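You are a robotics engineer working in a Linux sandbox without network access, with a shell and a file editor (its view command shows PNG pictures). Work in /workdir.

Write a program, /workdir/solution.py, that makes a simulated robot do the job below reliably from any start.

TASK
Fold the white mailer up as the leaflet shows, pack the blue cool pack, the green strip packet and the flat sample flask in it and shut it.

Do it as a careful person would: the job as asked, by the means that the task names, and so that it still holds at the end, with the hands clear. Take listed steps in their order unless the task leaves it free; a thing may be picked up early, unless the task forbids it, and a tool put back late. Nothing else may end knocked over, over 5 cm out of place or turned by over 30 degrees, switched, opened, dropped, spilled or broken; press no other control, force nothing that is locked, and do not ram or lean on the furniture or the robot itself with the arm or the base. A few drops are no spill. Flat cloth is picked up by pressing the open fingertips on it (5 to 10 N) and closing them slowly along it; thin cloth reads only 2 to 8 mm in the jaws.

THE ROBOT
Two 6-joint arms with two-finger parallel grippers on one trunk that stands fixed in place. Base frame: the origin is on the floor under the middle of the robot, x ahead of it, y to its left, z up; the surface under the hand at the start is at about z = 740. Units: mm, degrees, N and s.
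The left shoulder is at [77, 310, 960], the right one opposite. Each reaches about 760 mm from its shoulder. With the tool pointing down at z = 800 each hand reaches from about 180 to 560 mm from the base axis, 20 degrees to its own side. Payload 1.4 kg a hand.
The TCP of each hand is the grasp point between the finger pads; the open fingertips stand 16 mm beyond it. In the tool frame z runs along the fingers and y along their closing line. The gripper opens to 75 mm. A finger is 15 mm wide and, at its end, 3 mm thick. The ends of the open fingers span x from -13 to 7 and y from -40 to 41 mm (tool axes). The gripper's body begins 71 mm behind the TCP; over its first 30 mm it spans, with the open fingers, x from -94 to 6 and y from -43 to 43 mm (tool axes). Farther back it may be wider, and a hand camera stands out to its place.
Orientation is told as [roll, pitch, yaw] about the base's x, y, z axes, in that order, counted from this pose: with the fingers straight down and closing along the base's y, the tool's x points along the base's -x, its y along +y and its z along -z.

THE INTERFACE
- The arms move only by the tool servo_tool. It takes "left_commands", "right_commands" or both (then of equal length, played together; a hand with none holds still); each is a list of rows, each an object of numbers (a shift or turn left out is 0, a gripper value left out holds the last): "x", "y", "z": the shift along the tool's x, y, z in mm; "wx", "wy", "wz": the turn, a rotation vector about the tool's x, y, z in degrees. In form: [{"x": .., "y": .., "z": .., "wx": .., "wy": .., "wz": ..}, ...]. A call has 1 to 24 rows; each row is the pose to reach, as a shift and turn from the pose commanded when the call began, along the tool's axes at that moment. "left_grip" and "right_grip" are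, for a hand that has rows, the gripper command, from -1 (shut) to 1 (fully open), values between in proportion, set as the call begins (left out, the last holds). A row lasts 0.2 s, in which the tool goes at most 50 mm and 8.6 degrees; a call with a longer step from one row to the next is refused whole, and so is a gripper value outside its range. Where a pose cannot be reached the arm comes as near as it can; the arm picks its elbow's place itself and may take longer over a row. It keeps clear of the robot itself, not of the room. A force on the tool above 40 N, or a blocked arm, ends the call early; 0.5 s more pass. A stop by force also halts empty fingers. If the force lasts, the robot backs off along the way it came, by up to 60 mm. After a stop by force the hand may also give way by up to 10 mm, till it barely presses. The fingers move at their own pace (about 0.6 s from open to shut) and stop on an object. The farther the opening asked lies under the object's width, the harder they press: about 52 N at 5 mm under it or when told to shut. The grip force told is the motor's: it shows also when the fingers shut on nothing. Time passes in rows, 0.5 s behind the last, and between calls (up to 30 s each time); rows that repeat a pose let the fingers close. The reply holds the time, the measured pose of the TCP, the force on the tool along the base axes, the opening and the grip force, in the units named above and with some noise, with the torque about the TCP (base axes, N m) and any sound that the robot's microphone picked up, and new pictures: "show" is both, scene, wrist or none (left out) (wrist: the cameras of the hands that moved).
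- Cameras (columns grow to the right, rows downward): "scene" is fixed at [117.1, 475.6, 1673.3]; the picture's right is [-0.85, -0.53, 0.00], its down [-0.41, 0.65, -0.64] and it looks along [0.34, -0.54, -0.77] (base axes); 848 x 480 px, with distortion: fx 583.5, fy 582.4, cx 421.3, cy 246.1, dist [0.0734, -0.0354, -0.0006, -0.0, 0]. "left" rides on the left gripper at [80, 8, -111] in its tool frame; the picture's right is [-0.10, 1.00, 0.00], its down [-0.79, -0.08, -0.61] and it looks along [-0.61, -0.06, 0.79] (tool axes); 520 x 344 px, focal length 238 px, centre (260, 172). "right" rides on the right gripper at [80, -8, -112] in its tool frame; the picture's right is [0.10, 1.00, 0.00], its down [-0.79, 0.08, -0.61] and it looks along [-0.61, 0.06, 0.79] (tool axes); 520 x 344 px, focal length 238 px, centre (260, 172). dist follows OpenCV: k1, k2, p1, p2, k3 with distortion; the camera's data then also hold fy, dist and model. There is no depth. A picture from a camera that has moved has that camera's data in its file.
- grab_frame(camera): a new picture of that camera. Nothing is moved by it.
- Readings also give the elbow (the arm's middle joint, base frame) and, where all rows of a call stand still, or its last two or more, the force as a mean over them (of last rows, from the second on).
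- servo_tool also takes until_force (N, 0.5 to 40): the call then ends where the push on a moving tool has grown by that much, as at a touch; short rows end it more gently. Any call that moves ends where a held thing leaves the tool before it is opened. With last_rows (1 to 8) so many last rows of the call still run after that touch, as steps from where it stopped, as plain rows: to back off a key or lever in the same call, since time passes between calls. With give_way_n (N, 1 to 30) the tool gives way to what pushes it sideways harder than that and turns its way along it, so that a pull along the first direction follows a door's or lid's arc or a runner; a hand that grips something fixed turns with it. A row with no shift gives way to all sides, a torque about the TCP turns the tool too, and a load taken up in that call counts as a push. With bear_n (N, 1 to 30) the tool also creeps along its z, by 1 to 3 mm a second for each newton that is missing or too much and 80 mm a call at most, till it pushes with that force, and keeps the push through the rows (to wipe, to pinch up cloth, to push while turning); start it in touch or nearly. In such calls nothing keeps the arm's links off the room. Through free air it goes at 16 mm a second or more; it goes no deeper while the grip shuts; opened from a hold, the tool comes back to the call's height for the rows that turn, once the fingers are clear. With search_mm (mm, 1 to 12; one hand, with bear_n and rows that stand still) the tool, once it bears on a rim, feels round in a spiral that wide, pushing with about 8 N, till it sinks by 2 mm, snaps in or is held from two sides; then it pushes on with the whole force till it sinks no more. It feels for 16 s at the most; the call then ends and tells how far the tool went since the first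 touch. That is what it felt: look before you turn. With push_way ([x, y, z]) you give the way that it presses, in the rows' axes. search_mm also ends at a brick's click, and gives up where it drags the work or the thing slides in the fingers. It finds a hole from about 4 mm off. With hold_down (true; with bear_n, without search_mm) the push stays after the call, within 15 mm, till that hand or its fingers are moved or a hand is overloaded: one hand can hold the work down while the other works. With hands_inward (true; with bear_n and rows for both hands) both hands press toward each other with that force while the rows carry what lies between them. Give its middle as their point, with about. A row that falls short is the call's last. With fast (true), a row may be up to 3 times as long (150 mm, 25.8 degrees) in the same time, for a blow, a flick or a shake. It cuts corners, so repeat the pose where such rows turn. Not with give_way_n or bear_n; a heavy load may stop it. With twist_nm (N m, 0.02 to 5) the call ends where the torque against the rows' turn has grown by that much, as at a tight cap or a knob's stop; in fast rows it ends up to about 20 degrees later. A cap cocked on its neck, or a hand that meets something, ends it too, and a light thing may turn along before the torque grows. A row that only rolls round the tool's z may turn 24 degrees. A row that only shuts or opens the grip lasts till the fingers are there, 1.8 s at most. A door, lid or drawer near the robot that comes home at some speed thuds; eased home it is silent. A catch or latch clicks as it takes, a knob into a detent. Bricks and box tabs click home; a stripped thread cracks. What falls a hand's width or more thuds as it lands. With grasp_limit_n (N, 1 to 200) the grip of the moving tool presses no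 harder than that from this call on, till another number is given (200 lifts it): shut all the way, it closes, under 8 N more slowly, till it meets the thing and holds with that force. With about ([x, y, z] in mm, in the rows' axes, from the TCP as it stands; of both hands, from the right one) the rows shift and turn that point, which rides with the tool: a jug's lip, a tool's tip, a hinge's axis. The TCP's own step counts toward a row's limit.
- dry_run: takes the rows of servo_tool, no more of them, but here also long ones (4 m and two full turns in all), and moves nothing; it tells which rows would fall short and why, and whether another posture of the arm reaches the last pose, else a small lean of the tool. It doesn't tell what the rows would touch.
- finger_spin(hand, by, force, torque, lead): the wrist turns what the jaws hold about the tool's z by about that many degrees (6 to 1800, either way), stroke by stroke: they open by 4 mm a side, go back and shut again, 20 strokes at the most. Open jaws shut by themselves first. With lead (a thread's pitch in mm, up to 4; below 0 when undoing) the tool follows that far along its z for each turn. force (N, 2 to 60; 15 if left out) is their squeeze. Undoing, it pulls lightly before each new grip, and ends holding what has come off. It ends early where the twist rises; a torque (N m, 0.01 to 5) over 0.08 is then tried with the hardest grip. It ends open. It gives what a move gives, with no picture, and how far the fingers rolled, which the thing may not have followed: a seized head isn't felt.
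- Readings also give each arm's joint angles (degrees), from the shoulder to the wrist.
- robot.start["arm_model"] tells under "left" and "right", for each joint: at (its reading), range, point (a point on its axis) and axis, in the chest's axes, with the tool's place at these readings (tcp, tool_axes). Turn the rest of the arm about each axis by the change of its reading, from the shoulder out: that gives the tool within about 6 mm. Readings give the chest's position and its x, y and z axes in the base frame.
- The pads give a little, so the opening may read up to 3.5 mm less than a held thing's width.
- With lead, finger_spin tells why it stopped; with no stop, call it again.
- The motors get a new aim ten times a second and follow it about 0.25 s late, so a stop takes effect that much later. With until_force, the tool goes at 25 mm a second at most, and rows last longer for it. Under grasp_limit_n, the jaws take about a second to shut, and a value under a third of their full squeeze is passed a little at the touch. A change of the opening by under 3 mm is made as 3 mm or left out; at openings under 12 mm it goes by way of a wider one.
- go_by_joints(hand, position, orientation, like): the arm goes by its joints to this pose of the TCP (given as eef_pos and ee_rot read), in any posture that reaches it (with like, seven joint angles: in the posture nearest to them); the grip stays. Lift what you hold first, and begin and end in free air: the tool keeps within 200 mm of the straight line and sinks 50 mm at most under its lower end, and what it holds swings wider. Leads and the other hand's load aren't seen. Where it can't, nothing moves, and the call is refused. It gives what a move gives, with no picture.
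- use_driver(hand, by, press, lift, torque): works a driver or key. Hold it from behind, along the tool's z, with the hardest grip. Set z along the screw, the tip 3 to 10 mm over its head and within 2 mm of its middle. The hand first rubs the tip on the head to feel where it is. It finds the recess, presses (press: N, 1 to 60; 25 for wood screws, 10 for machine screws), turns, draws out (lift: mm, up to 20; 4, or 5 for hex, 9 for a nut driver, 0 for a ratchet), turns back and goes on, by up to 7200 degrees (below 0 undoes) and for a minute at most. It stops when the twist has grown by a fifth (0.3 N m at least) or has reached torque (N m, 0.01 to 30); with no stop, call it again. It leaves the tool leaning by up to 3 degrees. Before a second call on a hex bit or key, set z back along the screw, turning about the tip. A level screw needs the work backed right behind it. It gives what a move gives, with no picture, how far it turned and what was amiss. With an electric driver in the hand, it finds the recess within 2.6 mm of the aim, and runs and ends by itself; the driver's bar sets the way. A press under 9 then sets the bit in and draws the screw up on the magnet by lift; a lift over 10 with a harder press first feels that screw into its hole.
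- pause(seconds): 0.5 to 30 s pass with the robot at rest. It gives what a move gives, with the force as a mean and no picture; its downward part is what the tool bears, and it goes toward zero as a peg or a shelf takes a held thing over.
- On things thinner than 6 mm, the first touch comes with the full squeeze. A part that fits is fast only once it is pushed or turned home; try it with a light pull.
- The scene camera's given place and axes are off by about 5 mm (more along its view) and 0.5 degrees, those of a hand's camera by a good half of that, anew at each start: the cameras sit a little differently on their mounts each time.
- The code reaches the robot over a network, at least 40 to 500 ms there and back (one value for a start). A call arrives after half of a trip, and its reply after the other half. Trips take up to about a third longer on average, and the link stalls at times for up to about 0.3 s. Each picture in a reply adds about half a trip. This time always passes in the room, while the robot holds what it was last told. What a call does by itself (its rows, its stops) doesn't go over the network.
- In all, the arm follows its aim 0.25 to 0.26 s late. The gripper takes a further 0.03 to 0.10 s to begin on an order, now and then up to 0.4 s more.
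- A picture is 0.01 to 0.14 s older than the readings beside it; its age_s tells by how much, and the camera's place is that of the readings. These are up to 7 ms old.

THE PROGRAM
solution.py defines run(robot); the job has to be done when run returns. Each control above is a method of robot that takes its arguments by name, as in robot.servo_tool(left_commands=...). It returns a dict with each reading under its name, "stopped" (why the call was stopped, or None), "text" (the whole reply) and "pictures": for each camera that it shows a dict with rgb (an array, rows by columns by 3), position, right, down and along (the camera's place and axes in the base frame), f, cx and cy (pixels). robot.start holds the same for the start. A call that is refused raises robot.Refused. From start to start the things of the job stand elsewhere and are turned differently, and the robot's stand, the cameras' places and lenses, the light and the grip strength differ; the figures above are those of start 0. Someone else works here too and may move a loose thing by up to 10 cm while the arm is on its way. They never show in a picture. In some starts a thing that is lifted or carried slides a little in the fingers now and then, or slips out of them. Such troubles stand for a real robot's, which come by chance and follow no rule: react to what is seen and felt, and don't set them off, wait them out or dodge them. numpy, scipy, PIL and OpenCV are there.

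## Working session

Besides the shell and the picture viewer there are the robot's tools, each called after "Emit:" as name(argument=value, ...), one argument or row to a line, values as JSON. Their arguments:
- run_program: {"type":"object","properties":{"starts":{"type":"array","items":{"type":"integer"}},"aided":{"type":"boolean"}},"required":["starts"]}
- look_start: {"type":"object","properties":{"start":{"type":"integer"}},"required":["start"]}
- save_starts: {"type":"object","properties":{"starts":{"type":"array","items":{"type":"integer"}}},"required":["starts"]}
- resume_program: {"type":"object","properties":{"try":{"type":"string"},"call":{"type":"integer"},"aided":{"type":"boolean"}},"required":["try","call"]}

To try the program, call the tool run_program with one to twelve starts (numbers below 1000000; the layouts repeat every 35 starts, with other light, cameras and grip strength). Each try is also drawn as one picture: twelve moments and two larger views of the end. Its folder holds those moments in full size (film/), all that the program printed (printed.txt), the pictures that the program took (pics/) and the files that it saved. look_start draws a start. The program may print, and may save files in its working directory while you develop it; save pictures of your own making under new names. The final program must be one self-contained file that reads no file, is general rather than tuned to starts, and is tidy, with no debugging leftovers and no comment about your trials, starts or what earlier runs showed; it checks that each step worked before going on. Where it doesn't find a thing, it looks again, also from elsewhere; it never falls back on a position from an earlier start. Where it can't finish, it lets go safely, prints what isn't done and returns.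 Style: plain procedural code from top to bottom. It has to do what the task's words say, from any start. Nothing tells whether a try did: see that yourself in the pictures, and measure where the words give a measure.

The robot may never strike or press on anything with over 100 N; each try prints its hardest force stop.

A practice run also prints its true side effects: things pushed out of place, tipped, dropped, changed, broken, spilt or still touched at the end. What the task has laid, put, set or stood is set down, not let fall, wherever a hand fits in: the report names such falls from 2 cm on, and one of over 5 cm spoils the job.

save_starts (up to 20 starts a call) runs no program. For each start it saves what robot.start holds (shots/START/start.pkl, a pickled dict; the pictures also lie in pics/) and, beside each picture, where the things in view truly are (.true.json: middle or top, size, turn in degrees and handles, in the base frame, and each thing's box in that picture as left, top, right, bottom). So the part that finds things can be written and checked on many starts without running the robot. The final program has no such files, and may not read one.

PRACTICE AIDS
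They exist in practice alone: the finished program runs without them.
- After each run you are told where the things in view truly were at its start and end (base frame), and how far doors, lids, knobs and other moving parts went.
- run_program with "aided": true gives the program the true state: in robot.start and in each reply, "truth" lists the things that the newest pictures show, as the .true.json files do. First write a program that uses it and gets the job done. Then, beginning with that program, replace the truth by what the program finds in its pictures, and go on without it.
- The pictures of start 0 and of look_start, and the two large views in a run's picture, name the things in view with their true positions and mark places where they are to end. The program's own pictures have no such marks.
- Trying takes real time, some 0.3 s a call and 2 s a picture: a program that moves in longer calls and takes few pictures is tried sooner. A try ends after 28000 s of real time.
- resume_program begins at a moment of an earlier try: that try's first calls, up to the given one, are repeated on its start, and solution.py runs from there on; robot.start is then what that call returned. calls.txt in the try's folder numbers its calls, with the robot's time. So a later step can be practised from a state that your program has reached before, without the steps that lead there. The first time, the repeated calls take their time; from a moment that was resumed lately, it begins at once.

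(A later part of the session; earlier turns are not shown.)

```bash
cd /workdir/dev; sed -n 1,520p main.py
```

```text
"""Fold the white mailer, pack the cool pack, the strip packet and the flask in it, and shut it."""
import re
from collections import namedtuple
from types import SimpleNamespace

import cv2
import numpy as np
from scipy.optimize import minimize
from scipy.spatial.transform import Rotation

TABLE = 740.0
LEFT, RIGHT = -1, 1
NAME = {LEFT: "left", RIGHT: "right"}
S = SimpleNamespace()


class Failed(Exception):
    pass


# ---------------------------------------------------------------- geometry

def vec(*v):
    return np.array(v, float)


def unit(v):
    v = np.array(v, float)
    return v / np.linalg.norm(v)


def sin(a):
    return np.sin(np.radians(a))


def cos(a):
    return np.cos(np.radians(a))


def atan(y, x):
    return np.degrees(np.arctan2(y, x))


def wrap(a):
    return (a + 180) % 360 - 180


def turn(v):
    """Rotation matrix of a rotation vector in degrees."""
    return cv2.Rodrigues(np.radians(np.array(v, float)))[0]


def turn_of(R):
    return np.degrees(Rotation.from_matrix(R).as_rotvec())


def rx(a):
    return turn((a, 0, 0))


def ry(a):
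    return turn((0, a, 0))


def rz(a):
    return turn((0, 0, a))


def attitude(along, camera):
    """Tool axes with the fingers pointing along one direction and the camera's side facing another."""
    z = unit(along)
    x = unit(vec(*camera) - z * (z @ vec(*camera)))
    return np.c_[x, np.cross(z, x), z]


def leaning(heading, lean, roll=0):
    """Fingers that point down and by `lean` toward `heading`; with no roll the camera trails."""
    return rz(heading) @ ry(-lean) @ rz(roll) @ DOWN


DOWN = np.diag([-1.0, 1.0, -1.0])

# ---------------------------------------------------------------- the arms

LOW = vec(-148, -88, 17, -88, 2, -118)
HIGH = vec(173, 118, 175, 88, 178, 118)
STIFFNESS = vec(60, 68, 60, 12, 11.3, 9)  # N m per radian
FRICTION = vec(.3, .5, .5, .4, .4, .3)  # degrees by which a joint trails its command
FLANGE = np.array([[0, 0, 1.0], [0, 1, 0], [-1, 0, 0]])
TIP = vec(0, 0, 16)
HAND_CORNERS = np.array([(x, y * s, z) for s in (1, -1) for x, y, z in (
    (104, 22, -104), (104, 22, -138), (70, 22, -104), (8, 43, -60), (8, 43, -101), (-94, 43, -50), (-94, 43, -101),
    (-44, 32, -190), (-12, 0, -190))], float)


def shoulder(hand):
    return vec(60, -300 * hand, 960)


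def chain(hand, q):
    """The tool's place and axes, and a point and the axis of each joint."""
    R = rz(hand * q[0])
    p0 = shoulder(hand)
    p1 = p0 + R @ vec(20, 0, 0)
    axes = [vec(0, 0, hand)] + [R[:, 1]] * 3
    R = R @ ry(q[1])
    p2 = p1 + R @ vec(0, 0, 264)
    R = R @ ry(q[2] - 90)
    p3 = p2 + R @ vec(245, 0, 60)
    R = R @ ry(q[3])
    p4 = p3 + R @ vec(74, 0, 0)
    axes.append(-hand * R[:, 2])
    R = R @ rz(-hand * (q[4] - 90))
    axes.append(hand * R[:, 0])
    R = R @ rx(hand * q[5])
    return p4 + R @ vec(166.3, 0, -44), R @ FLANGE, np.array([p0, p1, p2, p3, p4, p4]), np.array(axes)


def joints(hand, p, R):
    """Joint angles for a tool pose, and how many degrees they keep from their limits."""
    w = p - R @ vec(44, 0, 166.3) - shoulder(hand)
    azimuth = atan(w[1], w[0])
    M = rz(-azimuth) @ R @ FLANGE.T
    swing = np.degrees(np.arcsin(np.clip(M[1, 0], -1, 1)))
    pitch = wrap(atan(-M[2, 0], M[0, 0]) - 90) + 90
    N = (ry(pitch) @ rz(swing)).T @ M
    u, v = np.hypot(w[0], w[1]) - 20 - 74 * cos(pitch), w[2] + 74 * sin(pitch)
    span, upper, fore = np.hypot(u, v), 264, np.hypot(245, 60)
    bend = np.degrees(np.arccos(np.clip((span ** 2 - upper ** 2 - fore ** 2) / (2 * upper * fore), -1, 1)))
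    lift = atan(u, v) - atan(fore * sin(bend), upper + fore * cos(bend))
    elbow = bend + atan(60, 245)
    q = vec(hand * azimuth, lift, elbow, pitch - lift - elbow + 90, 90 - hand * swing, hand * atan(N[2, 1], N[1, 1]))
    return q, min((q - LOW).min(), (HIGH - q).min(), (upper + fore - span) / 2)


def read_pose(hand):
    R = Rotation.from_euler("xyz", S.reply[NAME[hand] + "_ee_rot"], degrees=True).as_matrix() @ DOWN
    return vec(*S.reply[NAME[hand] + "_eef_pos"]), R


def read_joints(hand):
    return joints(hand, *read_pose(hand))[0]


def joint_error(hand):
    """True minus read joint angles: the joints' offsets and the first joint's play."""
    return S.offset[hand] + vec(S.play[hand] * S.slack[hand], 0, 0, 0, 0, 0)


def true_pose(hand):
    return chain(hand, read_joints(hand) + joint_error(hand))[:2]


def width(hand):
    return S.reply[NAME[hand] + "_width"]


# A waypoint: where a point of the tool is to be, the tool's axes, the force that it is to exert,
# that point in tool axes, and the longest step of a row on the way there.
Way = namedtuple("Way", "at R force point step")


def way(at, R, force=(0, 0, 0), point=TIP, step=45):
    return Way(vec(*at), R, vec(*force), vec(*point), step)


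def box_way(at, R, force=(0, 0, 0), point=TIP, step=45):
    """The same, given in the mailer's frame."""
    M = rz(S.box[2])
    return way(from_box(at), M @ R, M @ vec(*force), point, step)


def raised(w, height, step=45):
    return w._replace(at=w.at + (0, 0, height), force=np.zeros(3), step=step)


def backed(w, by, step=45):
    return w._replace(at=w.at - w.R[:, 2] * by, force=np.zeros(3), step=step)


def shifted(w, *by):
    return w._replace(at=w.at + rz(S.box[2]) @ vec(*by), force=np.zeros(3))


def pushing(w, *force):
    return w._replace(force=rz(S.box[2]) @ vec(*force))


def landing(w, height=60):
    """From above down to a waypoint, whose force comes only after the touch."""
    return [raised(w, height, 70), raised(w, 10, 30), raised(w, -1, 12), w._replace(step=20)]


def pad_of(R, heading, opening):
    """The tip of the finger whose pad faces a heading."""
    return vec(0, -opening / 2 * np.sign(R[:, 1] @ (cos(heading), sin(heading), 0)), 16)


def from_box(at):
    return vec(S.box[0], S.box[1], TABLE) + rz(S.box[2]) @ vec(*at)


def to_box(at):
    return rz(-S.box[2]) @ (at - vec(S.box[0], S.box[1], TABLE))


def point_now(hand, point=TIP):
    p, R = true_pose(hand)
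    return p + R @ vec(*point)


def way_joints(hand, w):
    """Joint angles for a waypoint, and how well they keep from their limits and the hand from the trunk."""
    p = w.at - w.R @ w.point
    q, margin = joints(hand, p, w.R)
    corners = HAND_CORNERS @ w.R.T + p
    from_trunk = np.maximum(corners[:, 0] - 160, np.abs(corners[:, 2] - 821) - 41).min()
    return q, min(margin, from_trunk / 3)


def reachable(hand, ways, margin=3):
    return all(way_joints(hand, w)[1] > margin for w in ways)


def heading_from_shoulder(hand, at):
    return atan(at[1] - shoulder(hand)[1], at[0] - shoulder(hand)[0])


def felt_force(hand):
    """The force that a hand exerts, judged by how far the soft arm stays behind its aim."""
    w = S.aim[hand]
    points, axes = chain(hand, read_joints(hand) + joint_error(hand))[2:]
    levers = np.cross(axes, (w.at - points) / 1000)
    softness = 1000 * levers.T @ (levers / STIFFNESS[:, None])
    return w.force + np.linalg.solve(softness + np.eye(3) * .5, w.at - point_now(hand, w.point))


def between(a, b, n):
    start = a.at + a.R @ (b.point - a.point)
    spin = turn_of(a.R.T @ b.R)
    return [Way(start + (b.at - start) * t, a.R @ turn(spin * t), a.force + (b.force - a.force) * t, b.point, b.step)
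            for t in np.arange(1, n + 1) / n]


def rows_between(a, b):
    far = np.linalg.norm(b.at - a.at - a.R @ (b.point - a.point)) + 3 * np.linalg.norm(b.force - a.force)
    spin = np.linalg.norm(turn_of(a.R.T @ b.R))
    return between(a, b, max(1, int(np.ceil(max(far / b.step, spin / (15 if b.step >= 30 else 8)) - .01))))


def within_reach(hand, w):
    """The waypoint, with the fingers leant away from the shoulder as far as the arm needs to get there."""
    M = rz(heading_from_shoulder(hand, w.at))
    for lean in range(0, 31, 2):
        leant = w._replace(R=M @ ry(-lean) @ M.T @ w.R)
        q = way_joints(hand, leant)[0]
        if q[2] > 24 and q[3] < 84:
            return leant
    return w


def command_for(hand, w):
    """The pose to command so that the soft, rubbing, miscalibrated arm gets to a waypoint with its force."""
    q = way_joints(hand, within_reach(hand, w))[0]
    points, axes = chain(hand, q)[2:]
    give = np.degrees(np.cross(axes, (w.at - points) / 1000) @ w.force / STIFFNESS)
    S.drift[hand] = np.clip(S.drift[hand] + (q - S.last_joints[hand]) / .4, -1, 1)
    S.last_joints[hand] = q
    S.slack[hand] = np.clip(-S.drift[hand][0] - give[0] / .15, -1, 1)
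    return chain(hand, np.clip(q + give + FRICTION * S.drift[hand] - joint_error(hand), LOW + 1, HIGH - 1))[:2]


def servo(paths, grips, options):
    """Plays up to 24 commanded poses for each hand."""
    call = dict(options)
    for hand, path in paths.items():
        p0, R0 = S.command[hand]
        rows = []
        for p, R in path:
            if np.linalg.norm(p - S.command[hand][0]) > 48 or np.linalg.norm(turn_of(S.command[hand][1].T @ R)) > 8.4:
                call["fast"] = True
            rows.append(dict(zip(("x", "y", "z", "wx", "wy", "wz"), map(float, (*R0.T @ (p - p0), *turn_of(R0.T @ R))))))
            S.command[hand] = p, R
        call[NAME[hand] + "_commands"] = rows
        if hand in grips:
            call[NAME[hand] + "_grip"] = float(np.clip(grips[hand] / 37.5 - 1, -1, 1))
    S.reply = S.robot.servo_tool(**call)
    S.heard += S.reply["text"]
    return S.reply["stopped"] or ("out of reach" if "out of reach" in S.reply["text"] else "")


def move(ways, grips=None, dwell=0, loaded=False, **options):
    """Takes each hand through its waypoints, all hands together; grips are openings in mm.
    Card that gives way in the jaws stops the robot as a lost load does: unless loaded, the move then goes on."""
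    grips, paths = grips or {}, {}
    for hand, hand_ways in ways.items():
        paths[hand] = [S.command[hand]]
        for w in hand_ways:
            paths[hand] += [command_for(hand, row) for row in rows_between(S.aim[hand], w)]
            S.aim[hand] = w
    for hand in grips:
        paths.setdefault(hand, [S.command[hand]])
    count = max(2, max(len(path) for path in paths.values()) + dwell)
    first, stops = 1, 0
    while first < count:
        rows = range(first, min(first + 24, count))
        stop = servo({hand: [path[min(k, len(path) - 1)] for k in rows] for hand, path in paths.items()}, grips, options)
        if not stop:
            first += 24
        elif "left the tool" in stop and not loaded and stops < 4:
            stops += 1
            first = max(0, first + int(re.search(r"row (\d+)", stop + " row 1").group(1)) - 2)
            for hand in NAME:
                paths.setdefault(hand, [S.command[hand]])
                S.command[hand] = read_pose(hand)
        else:
            for hand in NAME:
                take_pose_as_aim(hand)
            raise Failed(stop)


def take_pose_as_aim(hand):
    S.command[hand] = read_pose(hand)
    S.last_joints[hand] = read_joints(hand) + joint_error(hand)
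    S.aim[hand] = way(point_now(hand), true_pose(hand)[1])


def begin(robot):
    S.robot, S.reply, S.heard = robot, robot.start, ""
    S.offset = {hand: np.zeros(6) for hand in NAME}
    S.drift = {hand: np.zeros(6) for hand in NAME}
    S.play = {hand: .3 for hand in NAME}
    S.slack = {hand: 0.0 for hand in NAME}
    S.command, S.aim, S.last_joints, S.holds, S.items = {}, {}, {}, {}, {}
    S.folds = {name: 0.0 for name in PANELS if name != "base"}
    S.tone = {hand: unit((15, 11, 7)) for hand in NAME}
    S.mount = {hand: told_mount(hand, robot.start["pictures"][NAME[hand]]) for hand in NAME}
    S.box = vec(420, 0, 0)
    S.doubt = np.diag(vec(300, 300, 180, *[1, 1, 1.5, 2.5, 2.5, 2.5, .3] * 2) ** 2)
    for hand in NAME:
        take_pose_as_aim(hand)


# ---------------------------------------------------------------- the mailer
# Its frame: the origin under the middle of the base, x to its right, y toward the lid.

CARD = 2.6
Panel = namedtuple("Panel", "parent hinge axis outline")


def mirrored(half):
    return np.array(half + [(-x, y) for x, y in half[::-1] if x], float)


PANELS = {
    "base": Panel(None, (0, 0), (1, 0), mirrored([(98.2, 54), (98.2, -54)])),
    "front": Panel("base", (0, -54), (-1, 0), mirrored([(96, -54), (96, -117), (10, -117), (7, -110), (0, -107)])),
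    "back": Panel("base", (0, 54), (1, 0), mirrored([(96, 117), (96, 54)])),
    "lid": Panel("back", (0, 117), (1, 0), mirrored([(88.4, 221.5), (88.4, 117)])),
    "flap": Panel("lid", (0, 221.5), (1, 0),
                  mirrored([(62, 277.5), (70, 276), (77, 271.5), (81.5, 265), (83, 257), (83, 221.5)])),
}
for side in NAME:
    ear = np.array([(95, 114.5), (120, 113), (144, 99), (144, 60), (141, 57), (95, 57)])
    for name, parent, x, outline in (
            ("front ear", "front", 95, ear[::-1] * (1, -1)),
            ("back ear", "back", 95, ear),
            ("outer", "base", 98.2, [(98.2, 55.3), (162, 55.3), (162, -55.3), (98.2, -55.3)]),
            ("top", ("outer", side), 161.2, [(161.2, 52), (168.2, 52), (168.2, -52), (161.2, -52)]),
            ("inner", ("top", side), 168.2, [(168.2, 51.8), (227.5, 49), (227.5, -49), (168.2, -51.8)]),
            ("wing", "lid", 87, [(87, 215.8), (140.5, 196), (140.5, 164), (132, 151), (122, 139), (110, 128.5),
                                 (98, 121.5), (87, 119)])):
        PANELS[name, side] = Panel(parent, (side * x, 0), (0, -side), (np.array(outline) * (side, 1))[::side])


def panel_frames(folds):
    """For each panel, the turn and shift that take a point of the flat blank to its folded place."""
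    frames = {"base": (np.eye(3), np.zeros(3))}
    for name, panel in PANELS.items():
        if panel.parent:
            R, p = frames[panel.parent]
            hinge, fold = vec(*panel.hinge, CARD / 2), turn(vec(*panel.axis, 0) * folds.get(name, 0))
            frames[name] = R @ fold, p + R @ (hinge - fold @ hinge)
    return frames


def on_panel(name, x, y, folds, above=0):
    R, p = panel_frames(folds)[name]
    return R @ vec(x, y, CARD / 2 + above) + p


def lineage(name):
    return [name] + lineage(PANELS[name].parent) if name else []


def rim_samples(outline, step=6):
    """Points along an outline and its direction there."""
    samples = []
    for a, b in zip(outline, np.roll(outline, -1, 0)):
        n = int(np.linalg.norm(b - a) / step + .3)
        samples += [(*(a + (b - a) * (k + .5) / n), *unit(b - a)) for k in range(n)]
    return np.array(samples)


RIMS = {name: rim_samples(panel.outline) for name, panel in PANELS.items()}
BLANK = np.array([(x, y, 0) for rim in RIMS.values() for x, y in rim[::3, :2]])

# ---------------------------------------------------------------- pictures

# `contrast` is each pixel's distance from the table's colour, `table` marks the pixels that have that colour.
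Shot = namedtuple("Shot", "hand joints slack opening f centre rgb contrast table")
FINGER_EDGE = np.array([(6, .1, 16), (6, 1.8, 16), (6.8, 5.6, -11.6), (6.8, 22.8, -51.5)])


def shot_of(hand, picture):
    rgb = cv2.GaussianBlur(picture["rgb"].astype(np.float32), (0, 0), .7)
    r, g, b = rgb.transpose(2, 0, 1)
    brown = (r > 1.45 * b) & (r > 1.12 * g) & (r < 1.75 * g) & (g > 1.1 * b) & (r > 45)
    if brown.sum() > 3000:
        S.tone[hand] = unit(np.median(rgb[brown], 0))
    contrast = np.linalg.norm(np.cross(rgb, S.tone[hand]), axis=2).astype(np.float32)
    table = (contrast < .13 * np.linalg.norm(rgb, axis=2)) & (r > 35) & (g / S.tone[hand][1] > .8 * b / S.tone[hand][2])
    return Shot(hand, read_joints(hand), S.slack[hand], width(hand), picture["f"], vec(picture["cx"], picture["cy"]),
                rgb, contrast, table)


def snap(hand):
    return shot_of(hand, S.robot.grab_frame(camera=NAME[hand])["pictures"][NAME[hand]])


def told_mount(hand, picture):
    p, R = read_pose(hand)
    u, _, v = np.linalg.svd(np.c_[picture["right"], picture["down"], picture["along"]])
    return R.T @ (picture["position"] - p), R.T @ u @ v


def shot_chain(shot):
    play = vec(S.play[shot.hand] * shot.slack, 0, 0, 0, 0, 0)
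    return chain(shot.hand, shot.joints + S.offset[shot.hand] + play)


def camera_of(shot):
    p, R = shot_chain(shot)[:2]
    place, axes = S.mount[shot.hand]
    return p + R @ place, R @ axes


def project(shot, camera, points):
    seen = (points - camera[0]) @ camera[1]
    return shot.centre + shot.f * seen[..., :2] / np.maximum(seen[..., 2:], 5)


def sample(image, uv):
    return cv2.remap(image, uv[..., 0].astype(np.float32), uv[..., 1].astype(np.float32), cv2.INTER_LINEAR)


def robust_step(J, misses, scale, information, so_far):
    """A Gauss-Newton step that discounts outliers, and the information that the measurements add."""
    step = np.zeros(J.shape[1])
    for _ in range(6):
        weights = 1 / (1 + ((misses - J @ step) / scale) ** 2) ** 2
        gained = J.T @ (J * weights[:, None])
        step = np.linalg.solve(gained + information, J.T @ (weights * misses) - information @ so_far)
    return step, gained


def find_mount(shot):
    """Corrects the camera's place on the hand from the outline of the open fingers against the white card."""
    grey = shot.rgb.mean(2)
    place, axes = S.mount[shot.hand]
    edge = FINGER_EDGE + (0, shot.opening / 2, 0)
    stretches = [(a * (1, s, 1), b * (1, s, 1), s, n)
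                 for s in (1, -1) for a, b, n in zip(edge, edge[1:], (6, 12, 16))]
    points = np.array([a + (b - a) * (k + 2) / (n + 3) for a, b, s, n in stretches for k in range(n)])
    along = np.array([unit(b - a) * s for a, b, s, n in stretches for k in range(n)])
    tips = np.array([(6, s * (shot.opening / 2 + .9), 16) for s in (1, -1)])
    found = []
    for u, v in project(shot, (place, axes), tips).astype(int):
        patch = grey[v - 14:v + 22, u - 14:u + 15]
        labels = cv2.connectedComponents((patch < np.percentile(patch, (10, 90)).mean()).astype(np.uint8))[1]
        if np.percentile(patch[0], 20) < 2 * np.percentile(patch, 5) or not labels[-1].any():
            return None
        rows, columns = np.nonzero(labels == np.bincount(labels[-1][labels[-1] > 0]).argmax())
        found.append((u - 14 + columns[rows <= rows.min() + 1].mean(), v - 14.5 + rows.min()))

    def slopes(at, shift):
        return np.stack([project(shot, (place + shift + e * .01, axes), at) - project(shot, (place + shift, axes), at)
                         for e in np.eye(3)], -1) / .01

    shift = np.zeros(3)
    for _ in range(3):
        misses = (found - project(shot, (place + shift, axes), tips)).ravel()
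        shift += robust_step(slopes(tips, shift).reshape(4, 3), misses, 100, np.eye(3) * .02, shift)[0]
    coarse = shift.copy()
    for reach in (5, 3, 2):
        uv = project(shot, (place + shift, axes), points)
        normal = normals(project(shot, (place + shift, axes), points + along * .1) - uv)
        offsets = np.arange(-reach - .5, reach + .51, .25)
        values = sample(grey, uv[:, None] + normal[:, None] * offsets[:, None])
        rise = np.maximum(values[:, 4:] - values[:, :-4], 0)
        peak = np.maximum(rise - .6 * rise.max(1, keepdims=True), 0) + 1e-9
        clear = rise.max(1) > 8
        J = np.einsum("nij,ni->nj", slopes(points, shift), normal)
        shift += robust_step(J[clear], (peak @ offsets[2:-2] / peak.sum(1))[clear], 1, np.eye(3) * .05, shift - coarse)[0]
    return shift + (1, 0, -2.5) if np.linalg.norm(shift) < 12 else None


def normals(directions):
    return np.c_[directions[:, 1], -directions[:, 0]] / (np.linalg.norm(directions, axis=1)[:, None] + 1e-9)


def find_edges(shot, uv, normal, reach):
    """How far along each outward normal a thing gives way to the table, and whether it does."""
    offsets = np.arange(-reach - 3, reach + 3.01, .5)
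    lines = uv[:, None] + normal[:, None] * offsets[:, None]
    contrast, table = sample(shot.contrast, lines), sample(shot.table.astype(np.float32), lines)
    drop = (contrast[:, 5:-7] - contrast[:, 7:-5]) * (contrast[:, 1:-11] > 30) * (table[:, 12:] > .5)
    n, k = np.arange(len(uv)), np.argmax(drop * np.exp(-.5 * (offsets[6:-6] / reach) ** 2), 1)
    k = np.clip(k, 1, drop.shape[1] - 2)
    before, at, after = drop[n, k - 1], drop[n, k], drop[n, k + 1]
```

```bash
cd /workdir/dev; sed -n 520,960p main.py
```

```text
    before, at, after = drop[n, k - 1], drop[n, k], drop[n, k + 1]
    fine = np.clip((before - after) / (2 * (before - 2 * at + after) - 1e-6), -1, 1)
    return offsets[6:-6][k] + fine / 2, at > 7


def placed_panels(box, folds, eye):
    """Each panel's axes, and the place of its origin on the face that is turned to the eye."""
    M, placed = rz(box[2]), {}
    for name, (R, p) in panel_frames(folds).items():
        R, p = M @ R, M @ p + (box[0], box[1], TABLE)
        placed[name] = R, p + R[:, 2] * CARD * (R[:, 2] @ (eye - p) > 0)
    return placed


def silhouette(polygons, shape):
    mask = np.zeros(shape, np.uint8)
    for polygon in polygons:
        cv2.fillPoly(mask, [np.round(np.clip(polygon, -4000, 4000) * 8).astype(np.int32)], 1, shift=3)
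    return mask


def outlines(placed):
    return [PANELS[name].outline @ R[:, :2].T + p for name, (R, p) in placed.items()]


def mailer_rim(shot, camera, folds):
    """The points of the mailer's silhouette in a picture: place, pixel, outward normal and panel."""
    placed = placed_panels(S.box, folds, camera[0])
    names = [name for name in placed for _ in RIMS[name]]
    points = np.concatenate([RIMS[name][:, :2] @ R[:, :2].T + p for name, (R, p) in placed.items()])
    along = np.concatenate([RIMS[name][:, 2:] @ R[:, :2].T for name, (R, p) in placed.items()])
    uv = project(shot, camera, points)
    normal = normals(project(shot, camera, points + along) - uv)
    covered = silhouette([project(shot, camera, o) for o in outlines(placed)], shot.table.shape).astype(np.float32)
    ahead, behind = (sample(covered, uv[:, None] + normal[:, None] * vec(2, 3.5, 5)[:, None] * s) for s in (1, -1))
    normal[ahead[:, 0] > behind[:, 0]] *= -1
    keep = (np.minimum(ahead.max(1), behind.max(1)) < .3) & (np.abs(ahead[:, 0] - behind[:, 0]) > .6)
    keep &= (np.abs(uv - shot.centre) < shot.centre - 3).all(1) & ((points - camera[0]) @ camera[1][:, 2] > 40)
    return points[keep], uv[keep], normal[keep], [name for name, kept in zip(names, keep) if kept]


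def state_of(hand):
    """Where a hand's six joint offsets and its play lie in the estimated state, after the mailer's x, y and yaw."""
    return np.arange(7) + (3 if hand == LEFT else 10)


def fit_mailer(shot, loose=None, reaches=(10, 7, 5, 3, 2), guess=None):
    """Fits the mailer's outline to a picture: a Kalman update of its pose, of the arm's errors and of
    the loose folds (name: doubt in degrees). A guess is the pose at which the mailer seems to lie.
    Returns how many points of the outline were found."""
    hand, loose = shot.hand, loose or {}
    information = np.diag(1 / vec(*np.ones(17), 1.2, 1.2, 1.2, .4, .4, .4, *loose.values()) ** 2)
    information[:17, :17] = np.linalg.inv(S.doubt)
    so_far, found, targets = np.zeros(len(information)), 0, None
    if guess is not None:
        targets = project(shot, camera_of(shot), BLANK @ rz(guess[2]).T + (guess[0], guess[1], TABLE))
        near = (np.abs(targets - shot.centre) < shot.centre).all(1)
        flat, targets = BLANK[near], targets[near]
    for reach in (0, 0, 0) * (guess is not None) + tuple(reaches):
        p, R, pivots, axes = shot_chain(shot)
        tip, (eye, lens) = p + R @ TIP, camera_of(shot)
        camera = tip + turn(so_far[20:23]) @ (eye - tip) + so_far[17:20], turn(so_far[20:23]) @ lens
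        if reach:
            points, uv, normal, names = mailer_rim(shot, camera, S.folds)
            if len(points) < 10:
                return 0
            misses, clear = find_edges(shot, uv, normal, reach)
        else:
            points = np.tile(flat @ rz(S.box[2]).T + from_box((0, 0, 0)), (2, 1))
            normal, names = np.repeat(np.eye(2), len(flat), 0), ["base"] * len(points)
            misses = ((np.tile(targets, (2, 1)) - project(shot, camera, points)) * normal).sum(1)
            clear = np.ones(len(points), bool)
        here = project(shot, camera, points)
        slope = np.stack([((project(shot, camera, points + e * .1) - here) * normal).sum(1) / .1 for e in np.eye(3)], 1)

        def swing(axis, pivot):
            return np.radians(np.cross(points - pivot, slope) @ axis)

        J = np.zeros((len(points), len(so_far)))
        J[:, :3] = np.c_[slope[:, :2], swing(vec(0, 0, 1), from_box((0, 0, 0)))]
        J[:, state_of(hand)] = -np.c_[np.transpose([swing(*joint) for joint in zip(axes, pivots)]),
                                      swing(axes[0], pivots[0]) * shot.slack]
        J[:, 17:23] = -np.c_[slope, np.transpose([swing(e, tip) for e in np.eye(3)])]
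        placed = placed_panels(S.box, S.folds, eye)
        for k, name in enumerate(loose):
            R, p = placed[name]
            rides = [name in lineage(n) for n in names]
            J[:, 23 + k] = swing(R[:, :2] @ PANELS[name].axis, p + R[:, :2] @ PANELS[name].hinge) * rides
        step, gained = robust_step(J[clear], misses[clear], max(reach / 3, .8) if reach else 1000, information, so_far)
        found = int((clear & (np.abs(misses - J @ step) < 1.2)).sum())
        so_far += step
        S.box = S.box + step[:3]
        for h in NAME:
            S.offset[h], S.play[h] = S.offset[h] + step[state_of(h)[:6]], S.play[h] + step[state_of(h)[6]]
        for k, name in enumerate(loose):
            S.folds[name] += step[23 + k]
    S.doubt = np.linalg.inv(information + gained)[:17, :17]
    return found


def doubt_mailer(shift, yaw):
    """Notes that the mailer may have moved."""
    S.doubt[:3, :3] += np.diag(vec(shift, shift, yaw) ** 2)


def from_above(shot, image, middle, half, cell, height=0.0):
    """A picture redrawn as a square map of the table: rows along x, columns along y."""
    steps = np.arange(-half, half + 1) * cell
    grid = np.stack(np.broadcast_arrays(middle[0] + steps[:, None], middle[1] + steps, TABLE + height), -1)
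    return sample(image.astype(np.float32), project(shot, camera_of(shot), grid))


def search(shot, shapes, middle, size, reach, cell):
    """Slides shapes (lists of polygons round the origin) over the table near `middle`, to where one best matches
    a gap in the table's colour. Returns the score (1 at best), that shape's index and its place."""
    eye, half, spare = camera_of(shot)[0] - (middle[0], middle[1], TABLE), int(size / cell), int(reach / cell)
    table = from_above(shot, shot.table, middle, half + spare, cell)
    matches = []
    for k, polygons in enumerate(shapes):
        shadows = [(eye + (p - eye) * eye[2] / np.maximum(eye[2] - p[:, 2:], 20))[:, :2] for p in polygons]
        shape = silhouette([shadow[:, ::-1] / cell + half for shadow in shadows], (2 * half + 1,) * 2)
        blurred = cv2.GaussianBlur(shape.astype(np.float32), (0, 0), 3)
        pattern = np.where(shape, (2 * blurred - 2.1) * (blurred > .62), 2 * blurred).astype(np.float32)
        _, score, _, (column, row) = cv2.minMaxLoc(cv2.matchTemplate(table, pattern, cv2.TM_CCORR))
        matches.append((score / (pattern[pattern > 0].sum() + 1), k, middle[:2] + (vec(row, column) - spare) * cell))
    return max(matches, key=lambda match: match[0])


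def search_mailer(shot, reach, spin, spin_step):
    """The score and pose of the flat blank's best match within a reach and a turn from its expected pose."""
    yaws, eye = S.box[2] + np.arange(-spin, spin + 1, spin_step), camera_of(shot)[0] - from_box((0, 0, 0))
    shapes = [[outline - (0, 0, TABLE) for outline in outlines(placed_panels((0, 0, yaw), S.folds, eye + (0, 0, TABLE)))]
              for yaw in yaws]
    score, k, place = search(shot, shapes, S.box, 340, reach, 4)
    return score, vec(*place, wrap(yaws[k]))


def whiteness(shot):
    """The picture at a quarter of its size: 1 where something white hides the table, -1 where the table shows."""
    eye, lens = camera_of(shot)
    size = shot.table.shape[1] // 4, shot.table.shape[0] // 4
    pixels = np.stack(np.meshgrid(*map(np.arange, size)), -1) * 4 + 1.5
    rays = np.dstack([(pixels - shot.centre) / shot.f, np.ones(size[::-1])]) @ lens.T
    ground = eye + rays * (TABLE - eye[2]) / np.minimum(rays[..., 2:], -.05)
    inside = sample(S.room, (ground[..., 1::-1] - (MAP_Y[0], MAP_X[0])) / 5) > 12
    white, table = (cv2.resize(mask.astype(np.float32), size, interpolation=cv2.INTER_AREA)
                    for mask in ((shot.rgb[..., 2] > 95) & ~shot.table, shot.table))
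    return white * inside - table


def match_mailer(shots, loose, starts):
    """Shifts, turns and folds the mailer till it covers the most white and the least table, from each of some starts
    (pose and loose folds). Returns the best, and how much of the white round it that one explains."""
    views = [(shot, camera_of(shot), whiteness(shot)) for shot in shots]
    scales = vec(25, 25, 8, *loose.values())

    def masks(x):
        folds = {**S.folds, **dict(zip(loose, x[3:]))}
        return [(silhouette([(project(shot, camera, outline) - 1.5) / 4
                             for outline in outlines(placed_panels(x[:3], folds, camera[0]))], white.shape), white)
                for shot, camera, white in views]

    def cost(u, start):
        return 2 * u[:3] @ u[:3] + 6 * u[3:] @ u[3:] - sum((mask * white).sum() for mask, white in masks(start + u * scales))

    fits = []
    for start in starts:
        u = np.zeros(len(scales))
        for size in (1.5, -.5):
            simplex = np.vstack([u, u + size * np.eye(len(u))])
            fit = minimize(cost, u, (start,), "Nelder-Mead", options=dict(initial_simplex=simplex, xatol=.15, fatol=8))
            u = fit.x
        fits.append((fit.fun, start + u * scales))
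    best = min(fits, key=lambda fit: fit[0])[1]
    covered, near = np.sum([((mask * white).sum(), (cv2.dilate(mask, np.ones((13, 13))) * white.clip(0)).sum())
                            for mask, white in masks(best)], 0)
    return best, covered / (near + 60)


# ---------------------------------------------------------------- looking about

def home(hand):
    return way((290, -320 * hand, TABLE + 190), DOWN, step=70)


def view_way(hand, target, R, distance, slant=18):
    """Puts the hand's camera at a distance from a target, which it sees at a slant from the fingers' direction."""
    eye = target - R @ vec(-sin(slant), 0, cos(slant)) * distance
    return way(eye + R @ (TIP - S.mount[hand][0]), R, step=70)


def lookout(hand):
    """Where a hand waits, above its side of the mailer and with all of it in view."""
    return view_way(hand, vec(np.clip(S.box[0], 380, 450), -65 * hand, TABLE + 60), leaning(75 * hand, 18), 330)


def high_lookout(hand):
    return way((300, -190 * hand, TABLE + 300), leaning(25 * hand, 22), step=70)


def overhead(hand, w):
    """The waypoint between the lookout and a place beside the mailer."""
    tip, spin = w.at + w.R @ (TIP - w.point), turn_of(w.R.T @ lookout(hand).R)
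    ways = [way((tip[0], tip[1], max(tip[2], TABLE + 170)), w.R @ turn(spin * share), step=70)
            for share in (.5, .4, .3, .2, .1, 0)]
    return next((w for w in ways if reachable(hand, [w], 10)), ways[-1])


def approach(hand, *ways):
    return [overhead(hand, ways[0]), ways[0]._replace(step=70), *ways[1:]]


def departure(hand, *ways):
    return [*ways, overhead(hand, (S.aim[hand], *ways)[-1]), lookout(hand)]


def loose_folds():
    """The folds whose angles a picture has to tell, and how doubtful they are."""
    if S.folds["inner", LEFT] or S.folds["inner", RIGHT]:
        return {"lid": 8, "flap": 8} if S.folds["flap"] else {"lid": 4}
    return {name: doubt for name, doubt, bent in (("front", 8, "front"), ("back", 8, "back"), ("lid", 4, "back")) if S.folds[bent]}


def recognise(shots, other_folds):
    """Finds the mailer in some pictures: near where and as it was, else farther off or folded in one of the other ways."""
    loose = loose_folds()
    starts = [vec(*S.box, *({**S.folds, **folds}[name] for name in loose)) for folds in ({}, *other_folds)]
    best, share = match_mailer(shots, loose, starts)
    if share < .88:
        shifts = [vec(*(rz(72 * k) @ (75, 0, spin)), *np.zeros(len(loose))) for k in range(5) for spin in (-25, 0, 25)]
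        best, share = match_mailer(shots, loose, [best] + [start + shift for start in starts for shift in shifts])
    if share < .7:
        return False
    doubt_mailer(6 + np.linalg.norm((best[:3] - S.box)[:2]), 2 + abs(best[2] - S.box[2]))
    S.folds.update({name: angle for name, angle in zip(loose, best[3:]) if abs(angle - S.folds[name]) > loose[name]})
    return sum(fit_mailer(shot, loose, guess=best[:3] if shot is shots[0] else None) for shot in shots) > 45


def locate(*hands, other_folds=()):
    """Finds the mailer anew from the lookouts of these hands, or else from higher up."""
    for view in (lookout, high_lookout):
        if any(np.linalg.norm(S.aim[hand].at - view(hand).at) > 25 or width(hand) < 40 for hand in hands):
            move({hand: [view(hand)] for hand in hands}, {hand: 75 for hand in hands}, dwell=1)
        if recognise([snap(hand) for hand in hands], other_folds):
            return
    raise Failed("the mailer was not seen")


def calibration_shots(hand):
    """Views the flat blank from several postures, which tells the arm's errors and the camera's place."""
    middle = from_box((0, 10, 0))
    heading = heading_from_shoulder(hand, middle)
    shots = []
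    for lean, roll, distance, slant in ((5, 0, 300, 18), (15, -70, 280, 18), (35, 0, 260, 18), (15, 70, 280, 18),
                                        (5, 0, 212, 38), (10, 30 * hand, 215, 38)):
        views = [view_way(hand, middle, leaning(heading, lean + more, roll), distance, slant) for more in range(0, 40, 5)]
        views = [w for w in views if reachable(hand, [w]) and w.at[2] > TABLE + 30]
        if views:
            move({hand: views[:1]}, {hand: 75}, dwell=1)
            shots.append(snap(hand))
    shifts = [shift for shift in map(find_mount, shots) if shift is not None]
    if shifts:
        S.mount[hand] = S.mount[hand][0] + np.median(shifts, 0), S.mount[hand][1]
    return shots


MAP_X, MAP_Y = np.arange(-200, 1301, 5), np.arange(-750, 751, 5)


def map_table(shots):
    """Notes the table's front edge, how far back it is clear, and each place's distance from its bounds."""
    free = sum(from_above(shot, shot.table, (550, 0), 150, 5) for shot in shots) > .5
    blank = [(outline[:, :2] - (MAP_X[0], MAP_Y[0]))[:, ::-1] / 5
             for outline in outlines(placed_panels(S.box, {}, vec(0, 0, 0)))]
    hidden = (~free & (silhouette(blank, free.shape) == 0)).astype(np.uint8)
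    disc = cv2.getStructuringElement(cv2.MORPH_ELLIPSE, (19, 19))
    blocked = (hidden & cv2.dilate(cv2.erode(hidden, disc), disc, iterations=2)) > 0
    S.back = MAP_X[np.argmax(blocked & (MAP_X > 540)[:, None], 0)]
    S.edge = np.percentile(MAP_X[np.argmax(~blocked, 0)][np.abs(MAP_Y) < 400], 60)
    S.room = cv2.distanceTransform((~blocked & (MAP_X >= S.edge)[:, None]).astype(np.uint8), cv2.DIST_L2, 5) * 5


def survey():
    """Finds the blank, calibrates the arms on it, and maps the table."""
    shots = [snap(hand) for hand in NAME]
    _, pose, shot = max(((*search_mailer(shot, 240, 180, 6), shot) for shot in shots), key=lambda match: match[0])
    S.box = pose
    if fit_mailer(shot) < 70:
        raise Failed("the mailer was not seen")
    for hand in NAME:
        move({-hand: [home(-hand)]})
        for shot in calibration_shots(hand):
            fit_mailer(shot, guess=search_mailer(shot, 40, 9, 3)[1])
            shots.append(shot)
    move({hand: [home(hand)] for hand in NAME}, dwell=1)
    map_table(shots + [snap(hand) for hand in NAME])


# ---------------------------------------------------------------- the things to pack

SIZE = {"cool pack": (95, 52, 17), "strip packet": (80, 40, 17), "flask": (70, 42, 20)}


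def colour_of(name, shot):
    r, g, b = shot.rgb.transpose(2, 0, 1)
    return {"cool pack": (b > 1.5 * r) & (b > 1.1 * g) & (b > 60),
            "strip packet": (g > 1.35 * r) & (g > 1.2 * b) & (g > 30),
            "flask": (r > 2.1 * g) & (r > 2.1 * b) & (r > 70)}[name]


def spot(name, shot, middle, reach):
    """Looks for a thing near `middle`, by its colour and then its silhouette; notes its pose if it is there."""
    foot = np.array([(1, 1, 0), (1, -1, 0), (-1, -1, 0), (-1, 1, 0)]) * SIZE[name] / 2
    top = foot + (0, 0, SIZE[name][2])
    faces = [foot, top] + [np.array([foot[k - 1], foot[k], top[k], top[k - 1]]) for k in range(4)]
    yaws = np.arange(-90, 90, 4)
    shapes = [[face @ rz(yaw).T for face in faces] for yaw in yaws]
    coloured = from_above(shot, colour_of(name, shot), middle, reach // 3, 3, 12) > .5
    _, _, blobs, centres = cv2.connectedComponentsWithStats(cv2.dilate(coloured.astype(np.uint8), np.ones((9, 9))))
    matches = [search(shot, shapes, middle[:2] + (centre[::-1] - reach // 3) * 3, 110, 50, 2)
               for area, centre in zip(blobs[1:, 4], centres[1:]) if 130 < area < 2500]
    score, k, place = max(matches, key=lambda match: match[0], default=(0, 0, None))
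    if score > .6:
        S.items[name] = vec(*place, yaws[k])
    return score > .6


def find_item(name, first):
    """Looks over the table for a thing, from one view after another."""
    for hand in (first, -first):
        for x, y, height, heading in ((330, 290, 230, 0), (230, 370, 230, 10), (420, 240, 250, -20), (330, 330, 250, 45)):
            w = way((x, -y * hand, TABLE + height), leaning(-heading * hand, (x - 230) / 8), step=70)
            move({hand: [w]}, {hand: 75}, dwell=1)
            if spot(name, snap(hand), vec(500, -250 * hand), 390):
                return
    raise Failed(f"the {name} was not seen")


def hand_for(name):
    return LEFT if S.items[name][1] > 0 else RIGHT


def grasp_way(pose, lean):
    return way((pose[0], pose[1], TABLE + 4), leaning(pose[2], lean), step=25)


def find_grasp(name):
    """The waypoint and lean of a grasp across a thing, or None where it lies out of reach."""
    for lean in (10, 15, 20, 25, 30, 5, 0, -5, -10):
        for flip in (0, 180):
            w = grasp_way(S.items[name] + (0, 0, flip), lean)
            if reachable(hand_for(name), [w, backed(w, 85), raised(w, 35)], 5):
                return w, lean
    return None


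def drag_way(hand, at, force=(0, 0, 0)):
    lean = np.interp(np.linalg.norm((at - shoulder(hand))[:2]), (150, 400, 720), (-22, 15, 58))
    return way(at, leaning(heading_from_shoulder(hand, at), lean, 90 * hand), force, step=30)


def drag_nearer(name):
    """Pulls a thing toward a handy place, by a fingertip hooked behind it or else pressed on its top."""
    hand, (x, y, yaw) = hand_for(name), S.items[name]
    ahead = vec(max(400, S.edge + 90) - x, -360 * hand - y, 0)
    inward = unit(ahead)
    extent = (vec(*SIZE[name][:2]) / 2 / (np.abs(inward @ rz(yaw))[:2] + .01)).min()
    start, force, stroke, lost = vec(x, y, TABLE + 5) - inward * (extent + 30), np.zeros(3), 125, 18
    if ahead[0] > 0 or not reachable(hand, [drag_way(hand, start)]):
        start = vec(x, y, TABLE + SIZE[name][2]) - inward * min(extent - 9, 20)
        force, stroke, lost = inward * 2.5 - (0, 0, 5), extent + 20, 15
    move({hand: landing(drag_way(hand, start, force * (0, 0, 1)), 40)}, {hand: 0})
    move({hand: [drag_way(hand, start + inward * stroke * t, force) for t in (.1, .4, .7, 1)]})
    move({hand: [raised(S.aim[hand], 0), raised(S.aim[hand], 60)]})
    S.items[name] = S.items[name] + inward * (stroke - lost)


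def pick_up(name):
    """Takes a thing across its middle, after dragging it nearer if need be. Returns the hand and its lean."""
    for _ in range(7):
        hand, expected, grasp = hand_for(name), S.items[name], find_grasp(name)
        top = vec(expected[0], expected[1], TABLE + SIZE[name][2])
        move({hand: [backed(grasp[0] if grasp else drag_way(hand, top), 85, 70)]}, {hand: 75}, dwell=1)
        if not spot(name, snap(hand), expected, 165):
            find_item(name, hand)
        elif np.linalg.norm((S.items[name] - expected)[:2]) > 25 or hand != hand_for(name):
            continue
        elif grasp and find_grasp(name):
            w, lean = find_grasp(name)
            move({hand: [backed(w, 85, 70), backed(w, 30), w]})
            move({}, {hand: 0}, grasp_limit_n=10)
            if abs(width(hand) - SIZE[name][1] + 1.5) < 5:
                return hand, lean
            move({hand: [w, w, backed(w, 85)]}, {hand: 75}, grasp_limit_n=200)
        elif not grasp:
            drag_nearer(name)
    raise Failed(f"the {name} could not be picked up")


def set_down(hand, name, ways):
    """Carries a thing through waypoints and lets go of it at the last."""
    move({hand: ways}, loaded=True)
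    if width(hand) < SIZE[name][1] - 8:
        raise Failed(f"the {name} slipped out")
    move({}, {hand: width(hand) + 9}, grasp_limit_n=200)


def parking_pose(name, hand, lean):
    """A place beside the working area, away from the table's bounds, the blank and the other things."""
    def cost(pose):
        others = [np.linalg.norm((other - pose)[:2]) for key, other in S.items.items() if key != name]
        room = S.room[np.searchsorted(MAP_X, pose[0]), np.searchsorted(MAP_Y, pose[1])]
        lacks = vec(70 - room, 120 - min(others, default=120), 345 - np.linalg.norm((S.box - pose)[:2]))
        return np.maximum(lacks, 0) @ (50, 30, 5) + abs(pose[0] - 420) + 2 * abs(abs(pose[1]) - 410)

    poses = sorted((vec(x, -y * hand, 0) for x in range(320, 640, 10) for y in range(380, 540, 10)), key=cost)
    return next(pose for pose in poses if reachable(hand, [grasp_way(pose, lean), backed(grasp_way(pose, lean), 85)], 5))


def find_items():
    for name in SIZE:
        find_item(name, RIGHT if name == "flask" else LEFT)


def clear_away(name):
    """Lays a thing aside, where the mailer will not meet it and a hand can easily fetch it."""
    hand, lean = pick_up(name)
    pose = parking_pose(name, hand, lean)
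    w = grasp_way(pose, lean)
    set_down(hand, name, [raised(S.aim[hand], 30), raised(w, 30, 40), raised(w, 1, 20)])
    S.items[name] = pose
    move({hand: [backed(w, 60), home(hand)]})


def in_box(name, hand, height):
    locate(hand)
    shot = snap(hand)
    return from_above(shot, colour_of(name, shot), S.box, 20, 3, height).sum() > 8


def set_for_packing():
```

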